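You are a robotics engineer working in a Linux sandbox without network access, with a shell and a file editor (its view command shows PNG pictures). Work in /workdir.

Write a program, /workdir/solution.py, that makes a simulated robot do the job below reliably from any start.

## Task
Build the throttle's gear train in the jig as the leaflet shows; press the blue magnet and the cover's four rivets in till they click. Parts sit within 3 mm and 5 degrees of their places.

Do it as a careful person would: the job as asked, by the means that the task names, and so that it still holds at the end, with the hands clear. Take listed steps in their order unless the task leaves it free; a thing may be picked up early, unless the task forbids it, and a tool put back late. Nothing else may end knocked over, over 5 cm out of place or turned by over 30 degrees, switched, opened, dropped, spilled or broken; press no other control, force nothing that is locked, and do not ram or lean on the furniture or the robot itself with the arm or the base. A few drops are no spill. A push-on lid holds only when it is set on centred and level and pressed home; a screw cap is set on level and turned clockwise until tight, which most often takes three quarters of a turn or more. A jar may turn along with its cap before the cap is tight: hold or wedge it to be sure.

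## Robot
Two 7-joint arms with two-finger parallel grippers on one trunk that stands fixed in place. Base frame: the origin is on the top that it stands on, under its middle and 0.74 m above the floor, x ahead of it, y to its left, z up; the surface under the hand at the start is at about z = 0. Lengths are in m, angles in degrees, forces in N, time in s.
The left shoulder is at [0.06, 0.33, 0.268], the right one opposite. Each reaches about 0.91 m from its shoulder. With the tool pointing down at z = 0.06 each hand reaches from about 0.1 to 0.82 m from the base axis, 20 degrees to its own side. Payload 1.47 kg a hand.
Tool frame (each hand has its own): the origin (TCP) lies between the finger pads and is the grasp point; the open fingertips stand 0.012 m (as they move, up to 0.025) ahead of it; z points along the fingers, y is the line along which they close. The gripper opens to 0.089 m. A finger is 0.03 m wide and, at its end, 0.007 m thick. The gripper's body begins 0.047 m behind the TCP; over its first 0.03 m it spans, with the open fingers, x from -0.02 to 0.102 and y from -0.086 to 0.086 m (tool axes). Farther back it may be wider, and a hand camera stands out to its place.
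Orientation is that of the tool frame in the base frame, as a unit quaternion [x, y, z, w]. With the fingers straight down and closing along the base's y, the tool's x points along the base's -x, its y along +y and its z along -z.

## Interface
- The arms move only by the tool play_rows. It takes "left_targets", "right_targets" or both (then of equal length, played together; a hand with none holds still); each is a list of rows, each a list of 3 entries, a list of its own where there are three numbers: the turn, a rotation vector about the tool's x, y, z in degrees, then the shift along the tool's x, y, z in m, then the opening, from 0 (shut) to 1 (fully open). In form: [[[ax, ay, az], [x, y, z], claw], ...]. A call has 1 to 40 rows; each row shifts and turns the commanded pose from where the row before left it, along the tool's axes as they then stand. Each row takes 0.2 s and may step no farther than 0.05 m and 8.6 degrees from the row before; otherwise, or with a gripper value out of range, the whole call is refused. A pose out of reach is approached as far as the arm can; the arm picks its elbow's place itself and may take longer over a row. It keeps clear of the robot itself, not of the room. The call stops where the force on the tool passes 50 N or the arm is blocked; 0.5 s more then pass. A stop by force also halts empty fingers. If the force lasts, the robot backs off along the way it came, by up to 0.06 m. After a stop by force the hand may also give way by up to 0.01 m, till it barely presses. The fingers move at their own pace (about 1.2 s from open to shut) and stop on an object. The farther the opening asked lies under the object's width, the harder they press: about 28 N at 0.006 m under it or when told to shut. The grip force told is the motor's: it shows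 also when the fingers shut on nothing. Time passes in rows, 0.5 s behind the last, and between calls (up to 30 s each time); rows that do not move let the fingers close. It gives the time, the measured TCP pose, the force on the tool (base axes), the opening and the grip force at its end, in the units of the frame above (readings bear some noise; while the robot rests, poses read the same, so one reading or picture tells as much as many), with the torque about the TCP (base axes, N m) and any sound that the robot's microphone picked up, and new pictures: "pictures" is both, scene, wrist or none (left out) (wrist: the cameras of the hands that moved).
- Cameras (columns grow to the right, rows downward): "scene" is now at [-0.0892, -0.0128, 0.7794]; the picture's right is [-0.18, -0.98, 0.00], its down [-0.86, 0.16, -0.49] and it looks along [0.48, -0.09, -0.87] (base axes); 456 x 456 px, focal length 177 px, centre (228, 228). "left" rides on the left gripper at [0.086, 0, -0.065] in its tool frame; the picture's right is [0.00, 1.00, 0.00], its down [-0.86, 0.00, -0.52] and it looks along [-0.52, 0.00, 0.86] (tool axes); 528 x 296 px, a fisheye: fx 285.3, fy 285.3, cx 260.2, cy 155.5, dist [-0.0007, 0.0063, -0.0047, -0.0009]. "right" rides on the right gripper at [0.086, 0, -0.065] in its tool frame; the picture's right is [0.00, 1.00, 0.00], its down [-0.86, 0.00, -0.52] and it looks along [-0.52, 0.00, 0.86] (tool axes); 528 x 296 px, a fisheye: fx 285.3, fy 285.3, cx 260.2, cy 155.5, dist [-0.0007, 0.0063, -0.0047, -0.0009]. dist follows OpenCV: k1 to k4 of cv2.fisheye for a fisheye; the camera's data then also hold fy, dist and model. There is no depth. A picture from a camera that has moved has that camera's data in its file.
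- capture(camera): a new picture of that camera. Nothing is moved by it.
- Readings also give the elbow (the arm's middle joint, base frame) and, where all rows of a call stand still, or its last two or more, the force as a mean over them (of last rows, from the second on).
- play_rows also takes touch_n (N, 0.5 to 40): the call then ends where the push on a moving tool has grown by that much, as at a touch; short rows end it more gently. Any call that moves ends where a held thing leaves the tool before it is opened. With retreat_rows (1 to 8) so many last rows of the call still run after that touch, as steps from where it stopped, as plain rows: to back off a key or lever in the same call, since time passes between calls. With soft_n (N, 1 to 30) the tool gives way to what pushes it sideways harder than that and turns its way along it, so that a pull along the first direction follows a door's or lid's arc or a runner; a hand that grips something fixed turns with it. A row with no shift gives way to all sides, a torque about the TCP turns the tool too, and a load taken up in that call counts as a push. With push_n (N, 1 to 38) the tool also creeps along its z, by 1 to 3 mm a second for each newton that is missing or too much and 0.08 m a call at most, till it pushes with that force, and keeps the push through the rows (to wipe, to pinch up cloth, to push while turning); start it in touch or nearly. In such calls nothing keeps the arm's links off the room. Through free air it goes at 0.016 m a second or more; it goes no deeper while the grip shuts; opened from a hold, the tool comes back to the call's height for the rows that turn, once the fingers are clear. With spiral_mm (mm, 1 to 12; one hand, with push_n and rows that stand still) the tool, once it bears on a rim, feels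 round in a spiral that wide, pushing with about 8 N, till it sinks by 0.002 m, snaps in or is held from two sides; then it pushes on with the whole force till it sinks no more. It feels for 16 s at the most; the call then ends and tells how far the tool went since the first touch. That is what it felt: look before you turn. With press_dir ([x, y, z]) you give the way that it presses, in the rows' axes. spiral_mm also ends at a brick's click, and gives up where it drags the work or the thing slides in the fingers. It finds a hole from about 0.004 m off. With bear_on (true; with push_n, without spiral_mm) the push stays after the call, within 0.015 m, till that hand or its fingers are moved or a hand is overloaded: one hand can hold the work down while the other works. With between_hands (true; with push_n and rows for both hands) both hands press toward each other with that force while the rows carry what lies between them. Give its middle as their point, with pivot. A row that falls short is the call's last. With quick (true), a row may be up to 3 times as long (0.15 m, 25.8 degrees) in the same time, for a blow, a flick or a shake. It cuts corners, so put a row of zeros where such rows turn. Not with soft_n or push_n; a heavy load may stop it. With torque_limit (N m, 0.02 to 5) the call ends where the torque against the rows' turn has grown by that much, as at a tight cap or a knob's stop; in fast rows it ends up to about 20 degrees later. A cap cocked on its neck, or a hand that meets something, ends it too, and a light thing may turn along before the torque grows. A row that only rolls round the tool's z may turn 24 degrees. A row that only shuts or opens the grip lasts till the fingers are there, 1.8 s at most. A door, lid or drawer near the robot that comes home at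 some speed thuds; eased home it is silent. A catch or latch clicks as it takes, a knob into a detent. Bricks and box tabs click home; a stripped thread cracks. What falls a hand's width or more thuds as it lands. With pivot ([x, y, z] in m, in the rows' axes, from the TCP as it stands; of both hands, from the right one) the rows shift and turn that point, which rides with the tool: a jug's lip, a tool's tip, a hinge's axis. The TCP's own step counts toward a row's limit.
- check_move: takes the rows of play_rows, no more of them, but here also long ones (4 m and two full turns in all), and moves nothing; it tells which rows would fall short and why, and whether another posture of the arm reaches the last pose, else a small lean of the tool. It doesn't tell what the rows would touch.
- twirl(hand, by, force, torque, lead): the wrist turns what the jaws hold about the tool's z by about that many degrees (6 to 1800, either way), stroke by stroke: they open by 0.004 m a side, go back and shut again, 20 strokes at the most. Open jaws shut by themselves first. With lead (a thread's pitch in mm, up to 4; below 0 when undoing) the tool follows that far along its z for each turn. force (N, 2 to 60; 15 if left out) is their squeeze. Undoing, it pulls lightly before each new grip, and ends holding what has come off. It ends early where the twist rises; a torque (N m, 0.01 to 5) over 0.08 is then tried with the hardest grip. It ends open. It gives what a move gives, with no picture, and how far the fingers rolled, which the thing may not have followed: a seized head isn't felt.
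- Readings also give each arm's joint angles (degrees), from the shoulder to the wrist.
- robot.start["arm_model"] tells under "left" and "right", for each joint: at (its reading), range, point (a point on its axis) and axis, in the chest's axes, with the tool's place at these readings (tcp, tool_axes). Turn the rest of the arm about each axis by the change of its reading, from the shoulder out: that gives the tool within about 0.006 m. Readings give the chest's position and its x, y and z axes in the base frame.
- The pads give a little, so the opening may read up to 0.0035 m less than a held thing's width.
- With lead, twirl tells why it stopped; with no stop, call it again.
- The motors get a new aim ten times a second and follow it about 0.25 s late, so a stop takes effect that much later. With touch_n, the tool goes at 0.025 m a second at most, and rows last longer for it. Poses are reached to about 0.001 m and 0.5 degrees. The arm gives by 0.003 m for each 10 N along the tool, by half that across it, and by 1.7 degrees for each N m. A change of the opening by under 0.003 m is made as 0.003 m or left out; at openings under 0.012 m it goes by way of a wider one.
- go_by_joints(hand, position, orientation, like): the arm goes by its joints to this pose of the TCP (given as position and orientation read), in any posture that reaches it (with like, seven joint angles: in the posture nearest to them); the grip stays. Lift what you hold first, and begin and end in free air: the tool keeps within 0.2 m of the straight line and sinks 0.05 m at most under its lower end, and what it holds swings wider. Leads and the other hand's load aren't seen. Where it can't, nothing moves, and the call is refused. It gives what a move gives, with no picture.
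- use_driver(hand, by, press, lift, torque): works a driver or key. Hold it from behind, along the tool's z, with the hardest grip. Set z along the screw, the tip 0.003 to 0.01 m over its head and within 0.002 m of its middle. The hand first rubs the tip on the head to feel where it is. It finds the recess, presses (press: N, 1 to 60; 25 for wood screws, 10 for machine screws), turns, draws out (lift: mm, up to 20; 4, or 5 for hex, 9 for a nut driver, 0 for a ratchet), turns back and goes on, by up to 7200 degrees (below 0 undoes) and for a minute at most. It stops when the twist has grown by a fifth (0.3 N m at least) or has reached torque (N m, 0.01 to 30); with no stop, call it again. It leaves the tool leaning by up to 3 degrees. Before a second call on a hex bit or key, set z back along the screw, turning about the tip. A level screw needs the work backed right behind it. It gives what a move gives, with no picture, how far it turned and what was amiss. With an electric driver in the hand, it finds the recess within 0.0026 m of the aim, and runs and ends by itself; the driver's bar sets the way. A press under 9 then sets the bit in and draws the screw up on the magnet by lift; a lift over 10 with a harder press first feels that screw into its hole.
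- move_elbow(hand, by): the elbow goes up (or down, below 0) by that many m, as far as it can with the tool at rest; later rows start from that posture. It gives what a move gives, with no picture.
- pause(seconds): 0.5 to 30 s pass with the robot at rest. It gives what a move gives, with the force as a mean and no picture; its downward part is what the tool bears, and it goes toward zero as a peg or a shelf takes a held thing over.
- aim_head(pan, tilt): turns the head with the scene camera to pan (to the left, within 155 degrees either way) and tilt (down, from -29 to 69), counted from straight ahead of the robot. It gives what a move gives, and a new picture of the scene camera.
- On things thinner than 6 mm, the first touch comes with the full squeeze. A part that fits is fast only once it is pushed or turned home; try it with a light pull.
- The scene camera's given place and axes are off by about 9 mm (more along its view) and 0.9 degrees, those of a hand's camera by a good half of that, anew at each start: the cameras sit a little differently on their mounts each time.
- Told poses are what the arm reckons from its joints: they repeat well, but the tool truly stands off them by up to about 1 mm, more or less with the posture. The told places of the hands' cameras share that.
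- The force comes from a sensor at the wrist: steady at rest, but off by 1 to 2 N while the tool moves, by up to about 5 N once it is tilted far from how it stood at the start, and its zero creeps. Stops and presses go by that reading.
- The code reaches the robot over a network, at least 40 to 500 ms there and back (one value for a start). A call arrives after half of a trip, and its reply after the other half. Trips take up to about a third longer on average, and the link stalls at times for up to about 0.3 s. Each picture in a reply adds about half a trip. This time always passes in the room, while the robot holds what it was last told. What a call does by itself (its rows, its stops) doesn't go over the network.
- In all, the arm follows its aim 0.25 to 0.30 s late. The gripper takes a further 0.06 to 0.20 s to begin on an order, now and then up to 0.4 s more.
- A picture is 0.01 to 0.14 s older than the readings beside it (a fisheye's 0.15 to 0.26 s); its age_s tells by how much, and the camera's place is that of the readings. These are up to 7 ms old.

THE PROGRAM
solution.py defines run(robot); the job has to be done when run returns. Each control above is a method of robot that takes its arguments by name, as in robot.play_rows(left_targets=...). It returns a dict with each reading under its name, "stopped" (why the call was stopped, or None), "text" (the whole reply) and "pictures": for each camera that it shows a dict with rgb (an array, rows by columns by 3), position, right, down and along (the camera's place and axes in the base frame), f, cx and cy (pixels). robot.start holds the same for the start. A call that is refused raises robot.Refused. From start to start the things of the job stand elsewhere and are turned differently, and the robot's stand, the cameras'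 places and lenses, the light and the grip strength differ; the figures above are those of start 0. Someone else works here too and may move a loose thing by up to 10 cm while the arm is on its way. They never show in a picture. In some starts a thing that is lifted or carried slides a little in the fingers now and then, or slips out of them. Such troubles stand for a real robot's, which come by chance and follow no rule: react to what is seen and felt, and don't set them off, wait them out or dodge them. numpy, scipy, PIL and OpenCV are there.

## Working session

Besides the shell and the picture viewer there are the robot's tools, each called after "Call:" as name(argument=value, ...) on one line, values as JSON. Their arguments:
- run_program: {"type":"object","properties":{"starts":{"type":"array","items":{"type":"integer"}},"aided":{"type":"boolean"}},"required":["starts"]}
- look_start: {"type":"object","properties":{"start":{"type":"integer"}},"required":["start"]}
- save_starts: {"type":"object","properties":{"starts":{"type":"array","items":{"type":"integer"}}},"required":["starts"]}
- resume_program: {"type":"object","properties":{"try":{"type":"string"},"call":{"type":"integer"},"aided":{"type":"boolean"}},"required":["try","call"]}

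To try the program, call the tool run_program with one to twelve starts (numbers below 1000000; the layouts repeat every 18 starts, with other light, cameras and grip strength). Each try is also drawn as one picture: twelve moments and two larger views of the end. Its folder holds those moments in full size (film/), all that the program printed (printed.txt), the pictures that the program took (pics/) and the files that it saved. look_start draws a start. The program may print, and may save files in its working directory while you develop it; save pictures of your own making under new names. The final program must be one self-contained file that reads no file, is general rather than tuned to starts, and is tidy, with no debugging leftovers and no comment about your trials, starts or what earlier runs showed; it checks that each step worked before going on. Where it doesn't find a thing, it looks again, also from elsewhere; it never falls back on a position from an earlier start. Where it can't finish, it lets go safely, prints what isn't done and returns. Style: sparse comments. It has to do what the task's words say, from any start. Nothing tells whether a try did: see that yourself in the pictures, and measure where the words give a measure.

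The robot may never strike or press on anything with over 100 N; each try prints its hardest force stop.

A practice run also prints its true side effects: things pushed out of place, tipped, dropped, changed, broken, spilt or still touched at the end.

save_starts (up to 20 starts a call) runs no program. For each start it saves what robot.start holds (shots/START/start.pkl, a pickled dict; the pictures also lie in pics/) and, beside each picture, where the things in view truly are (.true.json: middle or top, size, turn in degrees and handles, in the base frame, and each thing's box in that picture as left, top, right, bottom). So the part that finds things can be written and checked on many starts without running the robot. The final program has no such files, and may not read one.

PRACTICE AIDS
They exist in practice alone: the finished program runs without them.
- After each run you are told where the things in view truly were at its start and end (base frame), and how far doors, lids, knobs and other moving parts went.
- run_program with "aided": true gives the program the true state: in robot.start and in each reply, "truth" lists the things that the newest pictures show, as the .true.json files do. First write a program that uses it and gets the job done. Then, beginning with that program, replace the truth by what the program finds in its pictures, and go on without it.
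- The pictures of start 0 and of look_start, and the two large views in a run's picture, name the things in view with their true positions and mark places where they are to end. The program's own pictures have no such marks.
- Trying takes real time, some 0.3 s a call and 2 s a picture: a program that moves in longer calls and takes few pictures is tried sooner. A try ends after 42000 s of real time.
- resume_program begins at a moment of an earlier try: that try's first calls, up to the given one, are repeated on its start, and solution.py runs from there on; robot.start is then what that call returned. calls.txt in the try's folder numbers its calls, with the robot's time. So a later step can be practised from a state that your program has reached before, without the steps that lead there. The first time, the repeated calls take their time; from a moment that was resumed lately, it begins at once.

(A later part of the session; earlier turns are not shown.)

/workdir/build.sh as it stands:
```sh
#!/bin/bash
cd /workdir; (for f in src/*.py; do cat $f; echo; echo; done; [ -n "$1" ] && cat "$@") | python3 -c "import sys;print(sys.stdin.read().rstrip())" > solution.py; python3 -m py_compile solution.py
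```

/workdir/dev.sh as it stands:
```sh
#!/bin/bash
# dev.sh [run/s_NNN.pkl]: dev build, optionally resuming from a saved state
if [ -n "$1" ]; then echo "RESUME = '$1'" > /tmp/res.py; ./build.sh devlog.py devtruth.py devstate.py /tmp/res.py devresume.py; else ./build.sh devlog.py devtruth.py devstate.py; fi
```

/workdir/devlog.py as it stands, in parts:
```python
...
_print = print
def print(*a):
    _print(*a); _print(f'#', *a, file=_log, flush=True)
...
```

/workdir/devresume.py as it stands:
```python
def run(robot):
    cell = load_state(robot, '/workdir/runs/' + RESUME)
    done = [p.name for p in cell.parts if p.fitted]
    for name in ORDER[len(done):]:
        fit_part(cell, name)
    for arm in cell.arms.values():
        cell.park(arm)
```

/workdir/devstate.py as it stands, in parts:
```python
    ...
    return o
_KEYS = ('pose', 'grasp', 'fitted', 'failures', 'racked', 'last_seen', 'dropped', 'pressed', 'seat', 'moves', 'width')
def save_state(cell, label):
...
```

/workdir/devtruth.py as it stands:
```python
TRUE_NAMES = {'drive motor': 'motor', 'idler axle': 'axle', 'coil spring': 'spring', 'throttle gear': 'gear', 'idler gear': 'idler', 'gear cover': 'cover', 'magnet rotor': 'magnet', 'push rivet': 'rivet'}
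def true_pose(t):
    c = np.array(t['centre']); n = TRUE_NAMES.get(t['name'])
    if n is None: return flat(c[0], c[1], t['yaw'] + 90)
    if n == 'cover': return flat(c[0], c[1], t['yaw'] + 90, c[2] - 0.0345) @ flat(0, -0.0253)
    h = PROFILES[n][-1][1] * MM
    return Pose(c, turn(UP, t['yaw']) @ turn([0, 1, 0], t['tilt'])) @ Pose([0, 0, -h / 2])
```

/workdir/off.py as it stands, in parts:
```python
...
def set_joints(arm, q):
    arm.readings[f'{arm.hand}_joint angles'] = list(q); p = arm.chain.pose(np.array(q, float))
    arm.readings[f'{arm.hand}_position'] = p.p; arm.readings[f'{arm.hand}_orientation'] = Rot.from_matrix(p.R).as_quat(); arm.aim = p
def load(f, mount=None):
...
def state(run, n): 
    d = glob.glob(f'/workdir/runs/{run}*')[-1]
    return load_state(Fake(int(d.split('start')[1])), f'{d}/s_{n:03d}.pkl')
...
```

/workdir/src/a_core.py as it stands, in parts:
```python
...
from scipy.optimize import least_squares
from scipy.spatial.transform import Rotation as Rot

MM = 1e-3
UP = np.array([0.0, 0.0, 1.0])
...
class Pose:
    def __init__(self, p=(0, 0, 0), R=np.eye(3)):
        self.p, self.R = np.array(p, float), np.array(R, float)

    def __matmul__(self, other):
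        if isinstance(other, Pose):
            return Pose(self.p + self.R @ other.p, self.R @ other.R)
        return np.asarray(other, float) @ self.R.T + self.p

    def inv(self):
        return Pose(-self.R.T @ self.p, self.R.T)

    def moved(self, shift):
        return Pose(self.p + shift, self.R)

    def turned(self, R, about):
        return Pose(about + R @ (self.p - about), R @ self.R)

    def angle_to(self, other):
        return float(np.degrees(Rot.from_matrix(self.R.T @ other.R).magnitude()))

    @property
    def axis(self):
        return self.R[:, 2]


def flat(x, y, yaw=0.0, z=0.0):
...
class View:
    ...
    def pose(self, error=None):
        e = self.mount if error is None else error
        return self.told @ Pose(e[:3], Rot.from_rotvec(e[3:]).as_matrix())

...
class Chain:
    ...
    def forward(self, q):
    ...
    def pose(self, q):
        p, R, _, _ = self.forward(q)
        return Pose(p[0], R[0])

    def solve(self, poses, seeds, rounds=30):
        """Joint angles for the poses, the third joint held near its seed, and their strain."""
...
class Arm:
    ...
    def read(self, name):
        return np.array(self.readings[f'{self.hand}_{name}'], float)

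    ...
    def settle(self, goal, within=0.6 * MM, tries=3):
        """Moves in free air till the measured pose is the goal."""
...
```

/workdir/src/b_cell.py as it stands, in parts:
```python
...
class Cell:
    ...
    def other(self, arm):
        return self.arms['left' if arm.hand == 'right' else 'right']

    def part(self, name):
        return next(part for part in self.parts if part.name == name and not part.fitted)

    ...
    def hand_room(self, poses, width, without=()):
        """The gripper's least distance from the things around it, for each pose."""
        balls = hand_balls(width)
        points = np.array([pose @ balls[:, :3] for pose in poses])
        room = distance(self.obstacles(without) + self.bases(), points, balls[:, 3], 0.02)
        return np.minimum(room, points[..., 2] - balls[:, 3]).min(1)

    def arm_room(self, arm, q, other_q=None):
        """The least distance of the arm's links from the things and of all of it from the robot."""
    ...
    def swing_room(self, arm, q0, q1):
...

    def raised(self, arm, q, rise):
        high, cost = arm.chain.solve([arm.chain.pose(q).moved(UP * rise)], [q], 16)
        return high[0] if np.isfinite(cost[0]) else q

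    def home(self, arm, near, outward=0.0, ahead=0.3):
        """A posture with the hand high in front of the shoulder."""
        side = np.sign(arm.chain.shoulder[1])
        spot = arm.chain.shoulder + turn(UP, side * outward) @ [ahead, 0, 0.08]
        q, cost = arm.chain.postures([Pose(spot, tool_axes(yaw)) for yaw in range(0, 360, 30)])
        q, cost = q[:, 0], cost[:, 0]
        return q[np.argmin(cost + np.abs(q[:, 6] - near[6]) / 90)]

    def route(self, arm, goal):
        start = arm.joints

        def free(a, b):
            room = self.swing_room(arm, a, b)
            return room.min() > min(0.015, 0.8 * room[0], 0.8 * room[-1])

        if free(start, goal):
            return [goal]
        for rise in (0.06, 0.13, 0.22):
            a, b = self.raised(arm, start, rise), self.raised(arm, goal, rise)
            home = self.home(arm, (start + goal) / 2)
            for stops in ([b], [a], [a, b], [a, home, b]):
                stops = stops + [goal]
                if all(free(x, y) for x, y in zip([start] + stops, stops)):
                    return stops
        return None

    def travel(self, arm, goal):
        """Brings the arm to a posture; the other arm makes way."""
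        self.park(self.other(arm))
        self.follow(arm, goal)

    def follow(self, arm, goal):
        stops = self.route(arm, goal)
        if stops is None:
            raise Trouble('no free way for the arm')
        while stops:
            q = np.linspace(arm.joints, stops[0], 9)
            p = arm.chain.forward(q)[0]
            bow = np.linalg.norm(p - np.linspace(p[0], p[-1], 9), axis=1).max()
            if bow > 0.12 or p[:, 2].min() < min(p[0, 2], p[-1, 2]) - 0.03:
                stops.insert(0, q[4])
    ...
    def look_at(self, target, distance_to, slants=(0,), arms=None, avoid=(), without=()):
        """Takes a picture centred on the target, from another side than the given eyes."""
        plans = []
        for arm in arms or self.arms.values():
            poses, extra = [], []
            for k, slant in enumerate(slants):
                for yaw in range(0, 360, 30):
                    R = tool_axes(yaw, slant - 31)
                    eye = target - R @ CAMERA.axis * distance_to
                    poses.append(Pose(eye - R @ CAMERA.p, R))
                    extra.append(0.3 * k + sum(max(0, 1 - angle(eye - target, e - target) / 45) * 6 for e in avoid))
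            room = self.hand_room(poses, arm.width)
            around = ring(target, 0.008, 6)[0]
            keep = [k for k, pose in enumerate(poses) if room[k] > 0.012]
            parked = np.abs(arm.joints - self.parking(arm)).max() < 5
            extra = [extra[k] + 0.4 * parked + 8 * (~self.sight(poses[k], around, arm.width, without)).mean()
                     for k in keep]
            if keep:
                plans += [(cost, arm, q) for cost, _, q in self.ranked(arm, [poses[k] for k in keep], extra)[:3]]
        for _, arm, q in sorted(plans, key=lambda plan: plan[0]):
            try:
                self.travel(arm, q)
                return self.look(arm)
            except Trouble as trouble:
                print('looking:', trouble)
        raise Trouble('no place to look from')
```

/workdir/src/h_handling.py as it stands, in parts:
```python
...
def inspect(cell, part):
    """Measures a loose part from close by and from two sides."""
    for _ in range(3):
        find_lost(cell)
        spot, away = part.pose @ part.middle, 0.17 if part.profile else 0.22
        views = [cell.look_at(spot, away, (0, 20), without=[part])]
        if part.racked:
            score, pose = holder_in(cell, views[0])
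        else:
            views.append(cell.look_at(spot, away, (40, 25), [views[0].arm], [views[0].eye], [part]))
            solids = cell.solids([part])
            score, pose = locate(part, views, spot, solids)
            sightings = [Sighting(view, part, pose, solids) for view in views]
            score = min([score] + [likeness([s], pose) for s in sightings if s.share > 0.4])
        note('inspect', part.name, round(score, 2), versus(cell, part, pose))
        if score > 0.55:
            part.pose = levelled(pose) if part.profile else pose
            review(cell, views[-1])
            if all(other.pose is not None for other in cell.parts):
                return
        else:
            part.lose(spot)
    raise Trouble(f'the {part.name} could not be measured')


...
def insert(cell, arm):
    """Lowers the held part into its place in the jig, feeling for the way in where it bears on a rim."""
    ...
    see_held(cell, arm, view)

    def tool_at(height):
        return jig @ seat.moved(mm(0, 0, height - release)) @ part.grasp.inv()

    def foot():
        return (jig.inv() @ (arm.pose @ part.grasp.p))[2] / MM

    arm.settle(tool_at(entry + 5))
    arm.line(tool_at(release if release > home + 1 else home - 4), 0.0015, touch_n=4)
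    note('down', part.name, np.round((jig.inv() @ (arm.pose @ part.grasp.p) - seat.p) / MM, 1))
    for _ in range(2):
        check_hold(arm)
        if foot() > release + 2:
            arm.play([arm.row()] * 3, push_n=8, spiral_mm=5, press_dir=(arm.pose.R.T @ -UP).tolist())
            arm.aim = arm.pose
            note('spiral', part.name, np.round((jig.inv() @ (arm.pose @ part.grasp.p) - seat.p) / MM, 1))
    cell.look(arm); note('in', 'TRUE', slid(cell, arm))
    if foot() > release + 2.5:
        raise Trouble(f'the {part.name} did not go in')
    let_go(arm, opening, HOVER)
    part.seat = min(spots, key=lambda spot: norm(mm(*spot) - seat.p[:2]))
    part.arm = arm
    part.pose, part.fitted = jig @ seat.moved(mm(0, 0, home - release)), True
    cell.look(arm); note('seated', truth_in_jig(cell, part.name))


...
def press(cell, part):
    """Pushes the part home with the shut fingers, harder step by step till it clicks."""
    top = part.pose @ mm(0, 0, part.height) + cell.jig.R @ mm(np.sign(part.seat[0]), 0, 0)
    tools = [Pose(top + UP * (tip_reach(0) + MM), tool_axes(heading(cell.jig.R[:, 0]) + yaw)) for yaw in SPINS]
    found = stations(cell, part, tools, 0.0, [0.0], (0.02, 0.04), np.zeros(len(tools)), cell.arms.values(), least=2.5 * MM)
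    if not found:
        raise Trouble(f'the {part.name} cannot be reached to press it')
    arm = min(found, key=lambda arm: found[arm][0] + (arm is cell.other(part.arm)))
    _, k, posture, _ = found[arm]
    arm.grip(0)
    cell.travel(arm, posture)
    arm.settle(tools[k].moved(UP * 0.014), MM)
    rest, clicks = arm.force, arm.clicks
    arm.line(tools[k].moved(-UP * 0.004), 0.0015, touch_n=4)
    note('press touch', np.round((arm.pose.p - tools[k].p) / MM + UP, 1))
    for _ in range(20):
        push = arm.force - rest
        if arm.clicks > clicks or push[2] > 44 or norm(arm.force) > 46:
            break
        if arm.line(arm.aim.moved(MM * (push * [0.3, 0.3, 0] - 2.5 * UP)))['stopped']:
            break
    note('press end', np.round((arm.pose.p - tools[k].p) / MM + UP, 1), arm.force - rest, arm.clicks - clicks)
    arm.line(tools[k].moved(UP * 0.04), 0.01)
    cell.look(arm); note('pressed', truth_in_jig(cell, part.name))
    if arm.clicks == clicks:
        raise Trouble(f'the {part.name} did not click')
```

```bash
cd /workdir && echo == 4; grep -n "^#" runs/022_start4/log.txt | cut -c1-200 | head -90; for s in 0 2 3 5; do echo == $s; grep "^#" runs/022_start$s/log.txt | grep -v "press\|STATE\|click\|no place" | cut -c1-150; done | head -150
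```

```text
== 4
39:# STATE 38 motor
44:# inspect motor 0.69 err [0.1 0.2 0. ] tilt 0/0 yaw 5/110.0
45:# plan left (29, 0) 1.6 [ 0.   0.  65.4] 41
49:# hover motor 0.84 1.0 [0.55 0.28 0.  ] err [ 0.7  0.5 -0. ] tilt 0/0 yaw 5/110.0
54:# held v_049_take motor 0.73 0.91 [-1.4  0.1  0.6] 0.2 TRUE [ 0.7 -0.3 -0. ] tilt 0/0
57:# held v_051_take motor 0.74 0.89 [-0.6  0.2  0.6] 0.4 TRUE [ 1.7 -0.2  0.4] tilt 0/0
62:# jig 120 [-0.4   0.03 -0.3   0.04] 0.16
63:# held v_055_insert motor 0.57 0.88 [ 4.  -0.1 -0.3] 0.0 TRUE [ 1.1 -0.6  0.7] tilt 0/0
66:# down motor [ 0.3  0.3 32. ]
68:# spiral motor [-0.3  1.1  0.1]
70:# in TRUE [ 1.  -0.8 -0.2] tilt 0/0
74:# seated [([0.4, 61.7, 74.0], 0, 149.0)]
75:# STATE 62 axle
78:# inspect axle 0.99 err [-0.3 -0.  -0. ] tilt 0/0 yaw 0/-90.0
79:# plan left (6, 0) 0.3 [ 0.   0.  57.4] 18
87:# held v_071_take axle 0.93 0.14 [-0.2 -0.  -0. ] 0.0 TRUE [ 0.1 -0.2  0. ] tilt 0/0
90:# held v_073_take axle 0.73 0.36 [-0.6 -0.1  0. ] 0.0 TRUE [ 0.   0.  -0.1] tilt 0/0
94:# jig 120 [-0.02 -0.07  0.05  0.07] 0.18
95:# held v_076_insert axle 0.64 0.08 [ 0.3  0.  -0. ] 0.0 TRUE [ 0.5 -0.7 -0.7] tilt 0/0
98:# down axle [ 0.   0.2 12.5]
100:# spiral axle [-0.7  0.6 -0.7]
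102:# in TRUE [ 0.9 -0.1 -0.7] tilt 1/0
106:# seated [([0.4, 35.7, 95.0], 0, -104.0)]
107:# STATE 83 spring
113:# inspect spring 0.9 err [0.6 1.  0. ] tilt 0/0 yaw -3/91.0
114:# plan left (31, 0) 3.1 [ 0.   0.  27.3] 43
118:# hover spring 0.92 1.0 [0.17 0.07 0.  ] err [0.8 1.1 0. ] tilt 0/0 yaw -3/91.0
122:# spring: the spring is not between the fingers
125:# STATE 96 spring
132:# inspect spring 0.89 err [0.6 0.6 0. ] tilt 0/0 yaw 4/98.0
133:# plan left (31, 1) 3.1 [ 6.2  0.  29.7] 43
137:# hover spring 0.91 1.0 [-0.16 -0.14  0.  ] err [0.5 0.5 0. ] tilt 0/0 yaw 4/98.0
142:# held v_109_take spring 0.92 0.83 [-2.1  0.3  1.7] 0.6 TRUE [-0.4 -0.3  0.1] tilt 0/0
145:# held v_111_take spring 0.9 0.84 [-2.2  0.5  2.1] 1.0 TRUE [-1.   0.5  0.2] tilt 0/0
149:# jig 70 [-0.14  0.13 -0.01  0.08] 0.18
150:# held v_114_insert spring 0.94 0.83 [-2.5 -0.   2. ] 0.8 TRUE [-1.1 -0.4  0.3] tilt 0/0
153:# down spring [ 0.4 -0.7  9.9]
155:# spiral spring [-0.8 -1.5 -1. ]
157:# in TRUE [-1.4  0.2 -0.7] tilt 0/1
161:# seated [([-0.6, -0.3, 84.0], 0, 19.0)]
162:# STATE 121 gear
169:# inspect gear 0.97 err [0.3 0.1 0. ] tilt 0/0 yaw -1/-42.0
174:# inspect idler 0.96 err [ 1.1 -0.2 -0.5] tilt 0/0 yaw 4/4.0
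175:# relay idler 0 left (14, 0) 1.0 (array([0.21, 0.03, 0.  ]), np.float64(1.4))
179:# hover idler 0.97 0.83 [ 0.04 -0.34  0.  ] err [ 1.1 -0.6 -0.5] tilt 0/0 yaw 4/4.0
184:# held v_138_take idler 0.51 0.37 [-0.9  1.   0.5] 0.5 TRUE [ 0.4 -0.1 -0.5] tilt 1/0
187:# held v_140_take idler 0.66 0.48 [0.6 1.1 0.5] 0.6 TRUE [ 0.2 -0.6 -0.3] tilt 1/0
193:# held v_145_lay idler 0.77 0.51 [ 1.9  0.6 -0.2] 0.1 TRUE [-0.2 -0.5 -0.6] tilt 0/0
198:# STATE 149 gear
205:# inspect gear 0.98 err [0.3 0.1 0. ] tilt 0/0 yaw -4/-42.0
206:# plan left (19, 0) 0.4 [ 0.   0.  33.7] 31
210:# hover gear 0.98 1.0 [-0.48  0.05  0.  ] err [-0.2  0.1  0. ] tilt 0/0 yaw -4/-42.0
215:# held v_162_take gear 0.98 0.69 [ 0.7 -0.1 -0.8] 1.0 TRUE [0.  0.2 0. ] tilt 0/0
218:# held v_164_take gear 0.98 0.7 [ 1.4 -0.5 -1.5] 1.0 TRUE [ 0.2 -0.5 -0.1] tilt 0/0
223:# jig 48 [-0.26  0.53  0.07 -0.03] 0.31
224:# held v_168_insert gear 0.98 0.72 [ 1.6  0.1 -1.9] 0.8 TRUE [-0.6 -0.2  0.4] tilt 0/0
230:# down gear [-0.1 -0.7  0.1]
232:# in TRUE [0.1 0.  0.2] tilt 0/0
236:# seated [([0.4, -0.3, 98.0], 0, -69.0)]
237:# STATE 177 magnet
242:# inspect magnet 0.95 err [ 0.4  0.3 -0.5] tilt 0/0 yaw 5/55.0
243:# plan left (20, 0) 0.5 [ 0.   0.  28.7] 32
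247:# hover magnet 0.97 1.0 [-0.09 -0.39  0.  ] err [ 0.3 -0.1 -0.5] tilt 0/0 yaw 5/55.0
252:# held v_188_take magnet 0.97 0.63 [ 0.1  0.1 -0.2] 0.1 TRUE [ 0.3  0.3 -0.5] tilt 0/0
255:# held v_190_take magnet 0.96 0.7 [-0.1 -0.1 -0. ] 0.2 TRUE [ 0.7 -0.6  0.4] tilt 0/0
258:# jig 48 [-0.08 -0.02  0.1  -0.02] 0.19
259:# held v_192_insert magnet 0.98 0.7 [-0.1  0.   0.1] 0.3 TRUE [ 1.  -0.5  0.1] tilt 0/0
265:# down magnet [ 0.  -0.   5.7]
267:# spiral magnet [ 0.2  0.1 -0.5]
269:# in TRUE [ 0.7 -0.2  0.1] tilt 0/0
273:# seated [([0.4, -0.3, 113.0], 0, 49.0)]
278:# press touch [ 0.3 -0.3  0.3]
290:# press end [-0.5 -0.1 -0.7] [-4.5  4.  45.3] 0
293:# pressed [([0.4, -0.3, 113.0], 0, 49.0)]
294:# magnet: the magnet did not click
295:# STATE 219 magnet
301:# press touch [-0.6 -0.4 -0. ]
314:# press end [-1.1  0.2 -0.4] [-3.5  4.  47.8] 0
317:# pressed [([0.4, -0.3, 113.0], 0, 49.0)]
318:# magnet: the magnet did not click
319:# STATE 238 magnet
324:# press touch [ 0.1 -0.6  0.2]
336:# press end [-0.5 -0.2 -0.6] [-3.6  3.  44.1] 0
339:# pressed [([0.4, -0.3, 113.0], 0, 49.0)]
340:# magnet: the magnet did not click
341:# STATE 255 magnet
346:# press touch [-0.  -0.5 -0. ]
358:# press end [-0.8  0.  -0.5] [-3.8  2.5 44.5] 0
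361:# pressed [([0.4, -0.3, 113.0], 0, 49.0)]
362:# magnet: the magnet did not click
== 0
# inspect motor 0.74 err [-0.4  2.2  0. ] tilt 0/0 yaw -6/-82.0
# plan left (29, 0) 1.8 [ 0.   0.  65.4] 41
# hover motor 0.8 1.0 [-0.31 -0.29  0.  ] err [-0.7  1.9 -0. ] tilt 0/0 yaw -6/-82.0
# held v_050_take motor 0.64 0.87 [-0.3 -1.   0.4] 0.6 TRUE [-0.7  0.8 -0. ] tilt 0/0
# held v_052_take motor 0.59 0.86 [-0.1 -0.7  0.5] 0.7 TRUE [-0.4  0.7 -0.3] tilt 0/0
# jig 107 [-0.13 -0.14  0.26  0.04] 0.27
# held v_056_insert motor 0.66 0.86 [-2.5 -1.2  0.7] 0.0 TRUE [ 0.4  0.  -0.2] tilt 0/0
# down motor [ 0.5 -1.  25.5]
# spiral motor [ 1.  -1.9 -0.2]
# in TRUE [ 0.9 -0.1  0. ] tilt 2/2
# seated [([0.7, 62.0, 74.0], 0, -44.0)]
# inspect axle 0.99 err [-1.4  1.4 -0. ] tilt 0/0 yaw 1/-90.0
# plan left (6, 0) 0.4 [ 0.   0.  57.4] 18
# held v_072_take axle 0.0 0.0 [0. 0. 0.] 0.0 TRUE [-1.   0.9  0. ] tilt 1/0
# held v_074_take axle 0.78 0.19 [-0.8 -0.   0. ] 0.0 TRUE [-0.6 -0.5 -0.8] tilt 1/0
# jig 96 [-0.03 -0.09  0.32 -0.07] 0.2
# held v_077_insert axle 0.39 0.04 [32.8  0.1 -0. ] 0.0 TRUE [-1.4  0.7 -0.4] tilt 0/0
# down axle [ 0.5 -0.8 -0.2]
# in TRUE [-0.4  0.9  0.1] tilt 1/0
# seated [([0.6, 36.0, 95.0], 0, -151.0)]
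# inspect spring 0.91 err [-0.6  1.5  0. ] tilt 0/0 yaw 1/-151.0
# plan left (31, 0) 2.7 [ 0.   0.  27.3] 43
# hover spring 0.93 1.0 [ 0.33 -0.61  0.  ] err [-0.3  0.9  0. ] tilt 0/0 yaw 1/-151.0
# held v_095_take spring 0.9 0.8 [-1.8 -0.9  1.4] 0.3 TRUE [-0.8  0.2  0. ] tilt 0/0
# held v_097_take spring 0.92 0.79 [-2.  -0.8  1.8] 0.7 TRUE [-0.5  0.1  0.5] tilt 0/0
# jig 48 [-0.18  0.32  0.03 -0.  ] 0.15
# held v_101_insert spring 0.95 0.8 [-3.3  1.1  0.9] 0.6 TRUE [-0.1  0.6 -0.5] tilt 0/0
# down spring [ 0.7 -0.8 10.3]
# spiral spring [ 1.8 -1.7 -0. ]
# in TRUE [ 0.4  0.3 -0. ] tilt 0/0
# seated [([1.3, 0.0, 84.0], 0, 43.0)]
# inspect gear 0.98 err [-0.8  1.8  0. ] tilt 0/0 yaw -1/172.0
# plan right (19, 0) 2.8 [ 0.   0.  33.7] 31
# hover gear 0.98 1.0 [ 1.01 -1.62  0.  ] err [0.3 0.2 0. ] tilt 0/0 yaw -2/172.0
# held v_125_take gear 0.96 0.69 [-0.2  0.1 -0.6] 1.1 TRUE [-0.3  0.  -0. ] tilt 0/0
# held v_127_take gear 0.97 0.69 [ 1.3 -0.4 -1.6] 1.4 TRUE [-0.6 -0.5 -0.5] tilt 0/0
# jig 54 [-0.23  0.06  0.56  0.03] 0.23
# held v_130_insert gear 0.96 0.68 [ 1.3 -0.  -1.4] 1.2 TRUE [ 0.2 -0.7 -0.6] tilt 0/0
# down gear [ 0.3  0.2 -0.3]
# in TRUE [0.3 0.1 0.3] tilt 0/0
# seated [([0.3, 0.0, 98.0], 0, 144.0)]
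# inspect magnet 0.94 err [ 0.1  0.1 -0.5] tilt 0/0 yaw 3/11.0
# plan right (20, 0) 1.2 [ 0.   0.  28.7] 32
# hover magnet 0.99 1.0 [-0.04 -0.03  0.  ] err [ 0.   0.1 -0.5] tilt 0/0 yaw 4/11.0
# held v_149_take magnet 0.96 0.67 [ 0.5  0.  -0. ] 0.1 TRUE [-0.   0.  -0.5] tilt 0/0
# held v_151_take magnet 0.98 0.69 [-0.3  0.1  0.1] 0.2 TRUE [-0.3  0.2 -0.3] tilt 0/0
# jig 48 [-0.54 -0.05  0.18 -0.  ] 0.31
# held v_155_insert magnet 0.98 0.67 [-0.8  0.6  0.2] 0.2 TRUE [ 0.6 -0.1  0.3] tilt 0/0
# down magnet [0.2 0.2 0.5]
# in TRUE [ 0.6 -0.   0.2] tilt 0/0
# seated [([0.3, 0.0, 114.0], 0, 8.0)]
== 2
# inspect motor 0.74 err [-0.5  0.7  0. ] tilt 0/0 yaw -0/-120.0
# plan left (29, 0) 2.3 [ 0.   0.  65.4] 41
# hover motor 0.76 1.0 [-0.52  0.52  0.  ] err [-1.1  1.2  0. ] tilt 0/0 yaw -0/-120.0
# held v_056_take motor 0.57 0.94 [-0.2 -0.6  0.6] 0.5 TRUE [ 1.   0.2 -0. ] tilt 0/0
# held v_058_take motor 0.57 0.93 [ 0.1 -0.6  0.9] 0.5 TRUE [ 1.3 -0.   0.8] tilt 0/0
# jig 124 [ 0.15 -0.32  0.05 -0.  ] 0.23
# held v_061_insert motor 0.62 0.89 [ 1.1  0.5 -0.3] 0.3 TRUE [ 1.5 -0.4 -0.1] tilt 0/0
# down motor [0.3 0.3 0. ]
# in TRUE [ 1.1 -0.   0.1] tilt 0/0
# seated [([0.6, 61.8, 74.0], 0, -180.0)]
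# inspect axle 0.98 err [-1.5  0.6 -0. ] tilt 0/0 yaw 0/-90.0
# plan left (6, 0) 0.5 [ 0.   0.  57.4] 18
# held v_076_take axle 0.95 0.14 [-0.5  0.   0. ] 0.0 TRUE [ 0.6 -0.8  0. ] tilt 2/0
# held v_078_take axle 0.73 0.39 [-0.7  0.1  0. ] 0.0 TRUE [ 0.3  0.4 -0.8] tilt 0/0
# jig 96 [0.04 0.06 0.21 0.04] 0.2
# held v_081_insert axle 0.32 0.08 [21.1 -0.  -0. ] 0.0 TRUE [ 1.1  0.  -0.4] tilt 0/0
# down axle [-0.4  0.1 13.3]
# spiral axle [ 2.3 -0.5 -1. ]
# in TRUE [ 0.8 -0.4 -0.8] tilt 2/1
# seated [([0.6, 35.8, 95.0], 0, -168.0)]
# inspect spring 0.91 err [-0.8  1.   0. ] tilt 0/0 yaw 1/-161.0
# plan left (31, 0) 3.4 [ 0.   0.  27.3] 43
# hover spring 0.93 1.0 [ 0.19 -0.09  0.  ] err [-0.6  0.9  0. ] tilt 0/0 yaw 0/-161.0
# held v_102_take spring 0.92 0.78 [-0.9  0.7  1. ] 0.6 TRUE [ 0.3 -0.1  0. ] tilt 0/0
# held v_104_take spring 0.93 0.79 [-0.5  1.   0.8] 1.0 TRUE [ 0.6  0.2 -0.3] tilt 0/0
# jig 48 [-0.38 -0.02  0.06  0.11] 0.23
# held v_107_insert spring 0.92 0.79 [-0.5  0.7  0.8] 0.8 TRUE [ 0.1  0.4 -0.5] tilt 0/0
# down spring [ 0.7 -0.5 -0.2]
# in TRUE [ 0.4  0.7 -0.1] tilt 0/0
# seated [([-0.5, -0.2, 84.0], 0, -162.0)]
# inspect gear 0.98 err [-0.6  0.8  0. ] tilt 0/0 yaw -4/88.0
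# plan left (19, 0) 0.7 [ 0.   0.  33.7] 31
# hover gear 0.99 1.0 [ 0.12 -0.13  0.  ] err [-0.5  0.6  0. ] tilt 0/0 yaw -3/88.0
# held v_126_take gear 0.9 0.66 [-1.4  0.   0.3] 0.8 TRUE [1.7 0.1 0. ] tilt 0/0
# held v_128_take gear 0.9 0.65 [-0.2  0.1  0.1] 0.5 TRUE [0.8 0.2 0.8] tilt 0/0
# jig 96 [-0.38  0.    0.02  0.07] 0.22
# held v_131_insert gear 0.97 0.68 [ 2.9  1.5 -1.7] 0.6 TRUE [ 1.1  0.5 -0.4] tilt 0/0
# down gear [ 1.1 -0.2 22.6]
# spiral gear [ 1.4 -0.  -0.3]
# in TRUE [ 1.2 -0.2 -0.3] tilt 0/1
# seated [([0.5, -0.2, 98.0], 0, 0.0)]
# inspect magnet 0.96 err [-1.1  0.4 -0.5] tilt 0/0 yaw -1/-79.0
# plan right (20, 0) 1.0 [ 0.   0.  28.7] 32
# hover magnet 0.96 1.0 [ 0.8  -0.93  0.  ] err [-0.2 -0.5 -0.5] tilt 0/0 yaw -1/-79.0
# held v_156_take magnet 0.94 0.62 [ 0.4 -0.  -0.2] 0.2 TRUE [ 0.   0.7 -0.5] tilt 0/0
# held v_158_take magnet 0.99 0.62 [0.3 0.2 0.1] 0.0 TRUE [ 0.5  0.5 -0.3] tilt 0/0
# jig 96 [-0.49  0.35  0.09  0.01] 0.4
# held v_161_insert magnet 0.87 0.61 [ 0.2 -0.3  0.6] 0.2 TRUE [ 0.6  0.3 -0.3] tilt 0/0
# down magnet [0.3 0.4 7. ]
# spiral magnet [ 0.9 -1.  -0.8]
# in TRUE [ 0.4  0.2 -0.2] tilt 0/0
# seated [([0.5, -0.2, 113.0], 0, -18.0)]
== 3
# inspect motor 0.79 err [0.3 0.5 0. ] tilt 0/0 yaw 2/83.0
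# plan left (29, 0) 1.9 [ 0.   0.  65.4] 41
# hover motor 0.75 1.0 [-0.4  -0.99  0.  ] err [-0.1 -0.5  0. ] tilt 0/0 yaw 2/83.0
# held v_058_take motor 0.51 0.87 [-0.7  0.9  0.6] 0.9 TRUE [-0.2  0.6 -0. ] tilt 0/0
# held v_060_take motor 0.51 0.87 [-0.3  0.8  0.6] 0.8 TRUE [0.1 0.6 0.3] tilt 0/0
# jig 118 [ 0.62 -0.04  0.42  0.01] 0.26
# held v_063_insert motor 0.66 0.89 [0.7 0.1 0.1] 0.4 TRUE [ 0.5 -0.7 -0.1] tilt 0/0
# down motor [ 0.3 -0.1 31.9]
# spiral motor [ 0.1  1.4 -0.9]
# in TRUE [0.7 0.4 0.5] tilt 0/1
# seated [([-0.4, 61.7, 74.0], 0, -11.0)]
# inspect axle 0.98 err [-0.7 -0.2 -0. ] tilt 0/0 yaw 1/-90.0
# plan left (6, 0) 0.4 [ 0.   0.  57.4] 18
# held v_081_take axle 0.88 0.1 [-0.4  0.  -0. ] 0.0 TRUE [-0.2 -0.9 -0. ] tilt 0/0
# held v_083_take axle 0.65 0.48 [-0.  0. -0.] 0.1 TRUE [-0.5 -0.1  0.3] tilt 0/0
# jig 96 [-0.    0.19  0.05 -0.02] 0.2
# held v_086_insert axle 0.63 0.23 [ 1.2 -0.  -0. ] 0.0 TRUE [-0.6 -0.2  0.4] tilt 0/0
# down axle [-0.   0.2 12.3]
# spiral axle [-0.4  1.  -0.4]
# in TRUE [-0.4 -0.5 -0.3] tilt 0/0
# seated [([-0.2, 35.7, 95.0], 0, -169.0)]
== 5
# inspect motor 0.76 err [-1.2 -0.9  0. ] tilt 0/0 yaw -8/99.0
# plan left (29, 0) 1.7 [ 0.   0.  65.4] 41
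# hover motor 0.74 1.0 [ 0.47 -0.26  0.  ] err [-0.8 -1.2  0. ] tilt 0/0 yaw -8/99.0
# held v_051_take motor 0.53 0.88 [-1.2  0.7  1. ] 0.6 TRUE [0.8 0.2 0. ] tilt 0/0
# held v_053_take motor 0.48 0.88 [-0.7  0.5  1.2] 0.5 TRUE [0.8 0.  0.6] tilt 0/0
# jig 147 [-1.1   0.78 -0.45  0.09] 0.39
# held v_056_insert motor 0.67 0.92 [0.6 0.8 0.3] 0.3 TRUE [0.8 0.  0.1] tilt 0/0
# down motor [ 1.3  0.8 31.6]
# spiral motor [ 1.5  0.9 -0. ]
# in TRUE [ 0.4 -0.  -0.5] tilt 1/0
# seated [([0.8, 61.9, 74.0], 0, 6.0)]
# inspect axle 0.98 err [-1.6 -0.9 -0. ] tilt 0/0 yaw 0/-90.0
# plan left (6, 0) 0.4 [ 0.   0.  57.4] 18
# held v_072_take axle 0.95 0.16 [-0.4  0.  -0. ] 0.0 TRUE [-0.7 -0.   0. ] tilt 1/0
# held v_074_take axle 0.74 0.43 [-0.9  0.1  0. ] 0.0 TRUE [-0.6 -0.1  0.1] tilt 1/0
# jig 120 [ 0.03 -0.07  0.48  0.11] 0.34
# held v_077_insert axle 0.87 0.17 [-1.5  0.1 -0. ] 0.0 TRUE [-0.2 -0.2  0. ] tilt 1/0
# down axle [ 0.4  0.3 11.8]
# spiral axle [ 1.  -0.6 -0.7]
# in TRUE [-1.2 -0.1 -0.2] tilt 2/0
# seated [([0.3, 35.9, 95.0], 0, -89.0)]
```

```bash
cd /workdir && sed -n 113,126p runs/022_start4/log.txt | cut -c1-260; echo; sed -n 252,270p runs/022_start1/log.txt | cut -c1-260;  sed -n 370,380p runs/022_start1/log.txt | cut -c1-260; echo;  sed -n 583,593p runs/022_start1/log.txt | cut -c1-260
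```

```text
# inspect spring 0.9 err [0.6 1.  0. ] tilt 0/0 yaw -3/91.0
# plan left (31, 0) 3.1 [ 0.   0.  27.3] 43
89 t144.0 c22 r131 l grip<take<fetch<fit_part 1  p [190.7, 83.0, 85.8] F [-0.5, 0.4, 0.1] w 42.7 g 0.0  
90 t145.2 c22 r131 l swing_to<follow<travel<take   p [203.8, 90.8, 72.2] F [-0.3, 0.4, 0.0] w 42.7 g 0.0 J[ 22 -25  43 165  29  38 -84] 
91 t145.2 c22 r132 l look<look<take<fetch   p [203.8, 90.8, 72.2] F [-0.3, 0.4, 0.0] w 42.7 g None  taken
# hover spring 0.92 1.0 [0.17 0.07 0.  ] err [0.8 1.1 0. ] tilt 0/0 yaw -3/91.0
92 t146.5 c22 r133 l line<settle<take<fetch 1  p [203.9, 90.2, 62.7] F [-0.4, 0.1, 0.0] w 42.7 g 0.0  
93 t149.1 c22 r134 l line<take<fetch<fit_part 9 {'touch_n': 6} p [204.0, 90.7, 27.2] F [-0.3, 0.5, 0.0] w 42.7 g 0.0  
94 t150.4 c22 r134 l grip<take<fetch<fit_part 1  p [203.9, 90.6, 27.3] F [-0.2, 0.2, 0.1] w 22.7 g 0.1  
# spring: the spring is not between the fingers
95 t151.8 c22 r135 l grip<recover<fit_part<run 1  p [203.9, 90.6, 27.3] F [-0.1, 0.5, 0.2] w 34.7 g 0.0  
96 t153.5 c22 r136 l line<recover<fit_part<run 5  p [203.6, 90.2, 72.7] F [-0.3, 0.2, -0.2] w 34.7 g 0.0  
# STATE 96 spring
97 t155.6 c22 r137 l swing_to<follow<travel<look_at   p [204.1, 130.6, 280.3] F [-0.8, 0.0, -1.3] w 34.7 g 0.0 J[ 34 -70  -2 164  25  71 -62] 

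196 t299.7 c34 r266 l swing_to<follow<travel<look_at   p [211.7, -124.3, 86.4] F [0.2, -0.1, -0.1] w 19.2 g 0.1 J[ 30  18  45 127 -32  42 -82] 
197 t299.7 c34 r266 l look<look<look_at<inspect   p [211.7, -124.3, 86.4] F [0.2, -0.1, -0.1] w 19.2 g None  taken
# inspect magnet 0.93 err [ 0.4 -1.3 -0.5] tilt 0/0 yaw 5/-19.0
# plan left (20, 0) 2.1 [ 0.   0.  28.7] 32
198 t301.6 c35 r268 l grip<take<fetch<fit_part 1  p [211.8, -124.2, 86.3] F [0.2, 0.1, 0.1] w 31.2 g 0.0  
199 t302.6 c35 r268 l swing_to<follow<travel<take   p [226.0, -124.7, 74.1] F [0.3, 0.4, -0.3] w 31.2 g 0.1 J[ 25  22  46 124 -24  42 -88] 
200 t302.6 c35 r269 l look<look<take<fetch   p [226.0, -124.7, 74.1] F [0.3, 0.4, -0.3] w 31.2 g None  taken
# hover magnet 0.92 1.0 [0.62 0.35 0.  ] err [ 1.  -1.  -0.5] tilt 0/0 yaw 5/-19.0
201 t303.6 c35 r269 l line<settle<take<fetch 1  p [226.6, -123.9, 63.9] F [0.1, 0.1, -0.1] w 31.2 g 0.1  
202 t305.9 c35 r270 l line<take<fetch<fit_part 9 {'touch_n': 6} p [226.7, -123.7, 28.7] F [0.3, 0.2, -0.1] w 31.2 g 0.1  
203 t307.4 c35 r271 l grip<take<fetch<fit_part 1  p [226.7, -123.8, 28.9] F [0.3, 0.1, 0.1] w 11.2 g 0.1  
# magnet: the magnet is not between the fingers
204 t308.6 c35 r272 l grip<recover<fit_part<run 1  p [226.7, -123.8, 28.8] F [0.4, 0.1, 0.1] w 23.2 g 0.0  
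205 t310.2 c35 r272 l line<recover<fit_part<run 5  p [226.5, -123.8, 73.7] F [0.1, -0.2, -0.5] w 23.2 g 0.0  
# STATE 205 magnet
# looking: no free way for the arm
# looking: no free way for the arm
# looking: no free way for the arm
# looking: no free way for the arm
# looking: no free way for the arm
# looking: no free way for the arm
# magnet: a part is nowhere to be seen
206 t341.8 c65 r316 l line<recover<fit_part<run 5  p [226.2, -124.1, 118.9] F [0.3, 0.2, -0.3] w 23.2 g 0.1  
# STATE 206 magnet
207 t343.1 c65 r317 l swing_to<follow<travel<look_at   p [226.0, -123.8, 179.5] F [0.5, 0.3, -0.3] w 23.2 g 0.1 J[ 21   8  51 119  -8  56 -99] 
208 t344.9 c65 r318 l swing_to<follow<travel<look_at   p [261.1, -104.0, 280.3] F [0.2, 0.4, -0.6] w 23.2 g 0.1 J[  46    2    5  110   32   76 -109] 
209 t344.9 c65 r318 l look<look<look_at<seek   p [261.1, -104.0, 280.3] F [0.2, 0.4, -0.6] w 23.2 g None  taken
210 t348.1 c66 r320 l swing_to<follow<park<travel   p [429.3, 294.0, 325.4] F [0.3, 0.2, -0.3] w 23.2 g 0.0 J[ -6 -19   1 121  15  82 -54] 
211 t350.8 c66 r321 l swing_to<follow<park<travel   p [195.5, 563.8, 348.0] F [0.3, 0.2, -0.2] w 23.2 g 0.1 J[-58 -40  -1 132  -1  89   1] 
212 t353.3 c66 r322 r swing_to<follow<travel<look_at   p [317.9, -176.1, 262.6] F [0.2, 0.1, 0.0] w 24.3 g 0.1 J[ 30 -36   2 143   0  72  61] 

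# inspect rivet 0.94 err [ 0.8  0.2 -0. ] tilt 90/90 yaw -99/82.0
# relay rivet 90 left (14, 6) 7.5 (array([0.23, 0.09, 0.01]), np.float64(5.8))
358 t586.5 c100 r520 l grip<take<lay_anew<fetch 1  p [194.6, 563.4, 348.1] F [0.4, 0.4, -0.5] w 25.9 g 0.0  
359 t588.5 c100 r521 r swing_to<follow<park<travel   p [350.0, -249.4, 248.4] F [0.1, -0.1, 0.0] w 0.0 g 22.5 J[-15 -35  22 142  17  76   7] 
360 t590.1 c100 r522 r swing_to<follow<park<travel   p [193.7, -564.0, 408.1] F [-0.2, -0.2, 0.3] w 0.0 g 23.1 J[-60 -37   0 120   0  98   0] 
361 t591.2 c100 r522 r swing_to<follow<park<travel   p [194.8, -563.6, 348.0] F [0.1, 0.0, 0.4] w 0.0 g 22.2 J[-59 -41   0 132   0  89   0] 
# rivet: no free way for the arm
# STATE 361 rivet
362 t593.0 c101 r524 l swing_to<follow<travel<look_at   p [194.6, 562.7, 408.2] F [0.2, 0.2, -0.5] w 25.9 g 0.0 J[-57 -37  -2 120  -1  98   1] 
363 t595.8 c101 r525 l swing_to<follow<travel<look_at   p [359.8, 329.8, 347.5] F [0.2, 0.2, -0.4] w 25.9 g 0.2 J[  1 -35  -1 128   0  86 -60] 
364 t597.9 c101 r526 l swing_to<follow<travel<look_at   p [151.9, -94.6, 137.1] F [0.1, -0.1, 0.0] w 25.9 g 0.0 J[  22   14   45  123   21   62 -125] 
```

```bash
cd /workdir && cat > tr.py <<'E'
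# tr.py run name : true poses of a part through the run's pictures
import sys, glob, pickle
last=None
for f in sorted(glob.glob(f'/workdir/runs/{sys.argv[1]}/v_*.pkl')):
    d=pickle.load(open(f,'rb'))
    T=[(t['centre'],t.get('tilt'),t['yaw']) for t in d['truth'] or [] if sys.argv[2] in t['name']]
    if T and T!=last: print(f.split('/')[-1], T)
    last=T or last
E
python3 tr.py 022_start4 spring; python3 tr.py 022_start1 magnet
```

```text
v_003_calibrate_hand.pkl [([0.203, 0.089, 0.006], 0, 91.0)]
v_098_seek.pkl [([0.217, 0.143, 0.006], 0, 98.0)]
v_109_take.pkl [([0.217, 0.144, 0.006], 0, 98.0)]
v_111_take.pkl [([0.216, 0.143, 0.051], 0, 98.0)]
v_114_insert.pkl [([0.361, 0.049, 0.134], 0, 19.0)]
v_118_insert.pkl [([0.359, 0.047, 0.084], 0, 19.0)]
v_003_calibrate_hand.pkl [([0.226, -0.123, 0.007], 0, -19.0)]
v_209_seek.pkl [([0.197, -0.073, 0.007], 0, -22.0)]
v_226_take.pkl [([0.196, -0.073, 0.052], 0, -22.0)]
v_229_insert.pkl [([0.31, -0.104, 0.135], 0, 10.0)]
v_232_insert.pkl [([0.31, -0.103, 0.114], 0, 10.0)]
v_235_insert.pkl [([0.31, -0.103, 0.114], 0, 9.0)]
v_243_press.pkl [([0.31, -0.103, 0.113], 0, 9.0)]
```

```bash
cd /workdir && cat > t8.py <<'E'
from off import *
cell=state('022_start1',205)
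L,R=cell.arms['left'],cell.arms['right']
set_joints(L,[25,22,46,124,-24,42,-88]); set_joints(R,R.parking); L.readings['left_gripper_width']=0.023
print(L.pose.p, R.pose.p)
def parts_room(arm,q):
    q=np.atleast_2d(q)
    poses=[Pose(p,R) for p,R in zip(*arm.chain.forward(q)[:2])]
    return cell.hand_room(poses,arm.width)/MM, cell.arm_room(arm,q)/MM
print(parts_room(L,L.joints))
for rise in (0.03,0.06,0.13,0.22):
    a=cell.raised(L,L.joints,rise); print(rise,a,cell.swing_room(L,L.joints,a)/MM)
    h=cell.home(L,L.joints); print('  home',h,cell.swing_room(L,a,h)/MM)
    print('  park',cell.swing_room(L,a,L.parking)/MM)
print(cell.route(L,L.parking))
E
python3 t8.py
```

```text
[ 0.23 -0.13  0.08] [ 0.2  -0.56  0.35]
(array([8.31]), array([50.]))
0.03 [ 25.09  17.15  46.27 123.23 -17.72  45.25 -92.36] [ 8.31  7.79  7.96  8.26 10.27]
  home [  0.02 -34.5    0.   128.14  -0.    86.36 -90.  ] [10.27  2.6  -2.23 -0.76 20.   20.   20.   20.   20.   20.   20.   20.   20.   20.   20.   20.   20.   20.   20.   20.  ]
  park [10.27  0.41 -5.2  -0.51  6.02 20.   20.   20.   20.   20.   20.   20.   20.   20.   20.   20.   20.   20.   20.   20.   20.   20.   20.   20.   20.   20.
 20.   20.   20.   20.   20.   20.   20.  ]
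0.06 [ 25.12  12.86  46.36 121.82 -12.57  49.06 -95.98] [ 8.31  6.65  6.38  7.98  9.4  17.27]
  home [  0.02 -34.5    0.   128.14  -0.    86.36 -90.  ] [17.27 20.   15.72 20.   20.   20.   20.   20.   20.   20.   20.   20.   20.   20.   20.   20.   20.   20.  ]
  park [17.27 17.36  7.83 11.2  20.   20.   20.   20.   20.   20.   20.   20.   20.   20.   20.   20.   20.   20.   20.   20.   20.   20.   20.   20.   20.   20.
 20.   20.   20.   20.   20.   20.   20.   20.  ]
0.13 [  24.6     5.36   46.45  116.25   -4.74   59.29 -101.61] [ 8.31  4.38  2.29  2.62 17.39 20.   20.   20.   20.  ]
  home [  0.02 -34.5    0.   128.14  -0.    86.36 -90.  ] [20. 20. 20. 20. 20. 20. 20. 20. 20. 20. 20. 20. 20. 20. 20. 20. 20. 20.]
  park [20. 20. 20. 20. 20. 20. 20. 20. 20. 20. 20. 20. 20. 20. 20. 20. 20. 20. 20. 20. 20. 20. 20. 20. 20. 20. 20. 20. 20. 20. 20. 20. 20. 20. 20. 20.]
0.22 [  23.38    1.01   46.82  104.93   -0.96   73.53 -104.46] [ 8.31  2.37 -2.28  6.16 20.   20.   20.   20.   20.   20.   20.   20.   20.  ]
  home [  0.02 -34.5    0.   128.14  -0.    86.36 -90.  ] [20. 20. 20. 20. 20. 20. 20. 20. 20. 20. 20. 20. 20. 20. 20. 20. 20. 20.]
  park [20. 20. 20. 20. 20. 20. 20. 20. 20. 20. 20. 20. 20. 20. 20. 20. 20. 20. 20. 20. 20. 20. 20. 20. 20. 20. 20. 20. 20. 20. 20. 20. 20. 20. 20. 20. 20.]
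None
```

```bash
cd /workdir && cat > ed.py <<'E'
def sub(f, a, b):
    f='/workdir/src/'+f if '/' not in f else f
    s=open(f).read(); assert s.count(a)==1, (f, a, s.count(a)); open(f,'w').write(s.replace(a,b))
def between(f, a, b, new):
    """replace from marker a up to (not including) marker b"""
    f='/workdir/src/'+f if '/' not in f else f
    s=open(f).read(); assert s.count(a)==1, (f, a, s.count(a)); i=s.index(a); j=s.index(b, i+1) if b else len(s)
    open(f,'w').write(s[:i]+new+s[j:])
E
python3 - <<'E'
from ed import *
between('b_cell.py','    def raised(self','    def home(self','''    def ladder(self, arm, q):
        """The posture and others with the hand ever higher over the same spot."""
        rungs, pose = [q], arm.chain.pose(q)
        for rise in (0.025, 0.055, 0.09, 0.14, 0.22):
            high, cost = arm.chain.solve([pose.moved(UP * rise)], rungs[-1:], 16)
            if np.isfinite(cost[0]) and np.abs(high[0] - rungs[-1]).max() < 40:
                rungs.append(high[0])
        return rungs

''')
between('b_cell.py','    def route(self','    def travel(self','''    def route(self, arm, goal):
        """The postures to pass on the shortest free way to the goal, or None."""
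        def free(a, b):
            room = self.swing_room(arm, a, b)
            return room.min() > min(0.015, 0.8 * room[0] - 0.5 * MM, 0.8 * room[-1] - 0.5 * MM, room[0], room[-1]) - 1e-4

        start = arm.joints
        if free(start, goal):
            return [goal]
        nodes = self.ladder(arm, start) + self.ladder(arm, goal)[::-1]
        homes = [self.home(arm, near, *where) for near in (start, goal) for where in ((0, 0.3), (-35, 0.3), (0, 0.2))]
        nodes = np.array(nodes[:1] + homes + nodes[1:])
        rooms = [self.swing_room(arm, q, q)[0] for q in nodes]
        cost = 40 + np.abs(nodes[:, None] - nodes).max(2)
        bad = [k for k, room in enumerate(rooms[1:-1], 1) if room < min(0.004, rooms[0], rooms[-1])]
        cost[bad], cost[:, bad], cost[0, -1], good = np.inf, np.inf, np.inf, set()
        while True:
            before = dijkstra(cost, indices=0, return_predecessors=True)[1]
            if before[-1] < 0:
                return None
            path = [len(nodes) - 1]
            while path[0]:
                path.insert(0, before[path[0]])
            for a, b in zip(path, path[1:]):
                if (a, b) not in good and not free(nodes[a], nodes[b]):
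                    cost[a, b] = np.inf
                    break
                good.add((a, b))
            else:
                return list(nodes[path[1:]])

''')
sub('a_core.py','from scipy.spatial.transform','from scipy.sparse.csgraph import dijkstra\nfrom scipy.spatial.transform')
sub('b_cell.py','''    def part(self, name):''','''    @property
    def clicks(self):
        return sum(arm.clicks for arm in self.arms.values())

    def part(self, name):''')
sub('b_cell.py','extra[k] + 0.4 * parked','extra[k] + 1.0 * parked')
sub('h_handling.py','''(40, 25), [views[0].arm], [views[0].eye], [part]))''','''(40, 25, 52, 10), avoid=[views[0].eye], without=[part]))''')
sub('h_handling.py','''views = [cell.look_at(spot, away, (0, 20), without=[part])]''','''views = [cell.look_at(spot, away, (0, 20, 35), without=[part])]''')
sub('h_handling.py','''    arm.settle(tool_at(entry + 5))
''','''    arm.settle(tool_at(entry + 5))
    clicks = cell.clicks
''')
sub('h_handling.py','''    part.arm = arm
''','''    part.arm, part.clicked = arm, cell.clicks > clicks
''')
sub('h_handling.py','rest, clicks = arm.force, arm.clicks','rest, clicks = arm.force, cell.clicks')
sub('h_handling.py','if arm.clicks > clicks or push[2] > 44 or','if cell.clicks > clicks or push[2] > (10 if part.clicked else 44) or')
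sub('h_handling.py','''    if arm.clicks == clicks:''','''    part.clicked |= cell.clicks > clicks
    if not part.clicked:''')
sub('h_handling.py','arm.force - rest, arm.clicks - clicks','arm.force - rest, cell.clicks - clicks')
E
sed -i "s/'pressed', 'seat'/'clicked', 'seat'/" devstate.py
cat >> t8.py <<'E'
import time; t=time.time(); print(cell.route(L,L.parking), time.time()-t)
E
sed -i '/^for rise/,/park/d' t8.py; python3 t8.py
```

```text
[ 0.23 -0.13  0.08] [ 0.2  -0.56  0.35]
(array([8.31]), array([50.]))
[array([ 25.07,  17.92,  46.24, 123.41, -18.69,  44.66, -91.68]), array([ 24.93,   9.22,  46.47, 119.8 ,  -8.58,  53.28, -98.83]), array([-60.  , -40.43,  -0.  , 131.73,  -0.  ,  88.7 ,  -0.02])]
[array([ 25.07,  17.92,  46.24, 123.41, -18.69,  44.66, -91.68]), array([ 24.93,   9.22,  46.47, 119.8 ,  -8.58,  53.28, -98.83]), array([-60.  , -40.43,  -0.  , 131.73,  -0.  ,  88.7 ,  -0.02])] 0.6764302253723145
```

```bash
cd /workdir && python3 - <<'E'
from ed import *
sub('h_handling.py','part.arm, part.clicked = arm, ','part.hand, part.clicked = arm.hand, ')
sub('h_handling.py','(arm is cell.other(part.arm))','(arm.hand != part.hand)')
E
sed -i "s/'clicked', 'seat'/'clicked', 'hand', 'seat'/" devstate.py
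cat >> devlog.py <<'E'
_seen = {}
def print(*a):
    key = ' '.join(map(str, a)); _seen[key] = _seen.get(key, 0) + 1
    if _seen[key] <= 2: _print(*a)
    _print(f'#', *a, file=_log, flush=True)
E
./dev.sh
```

```text
(no output)
```

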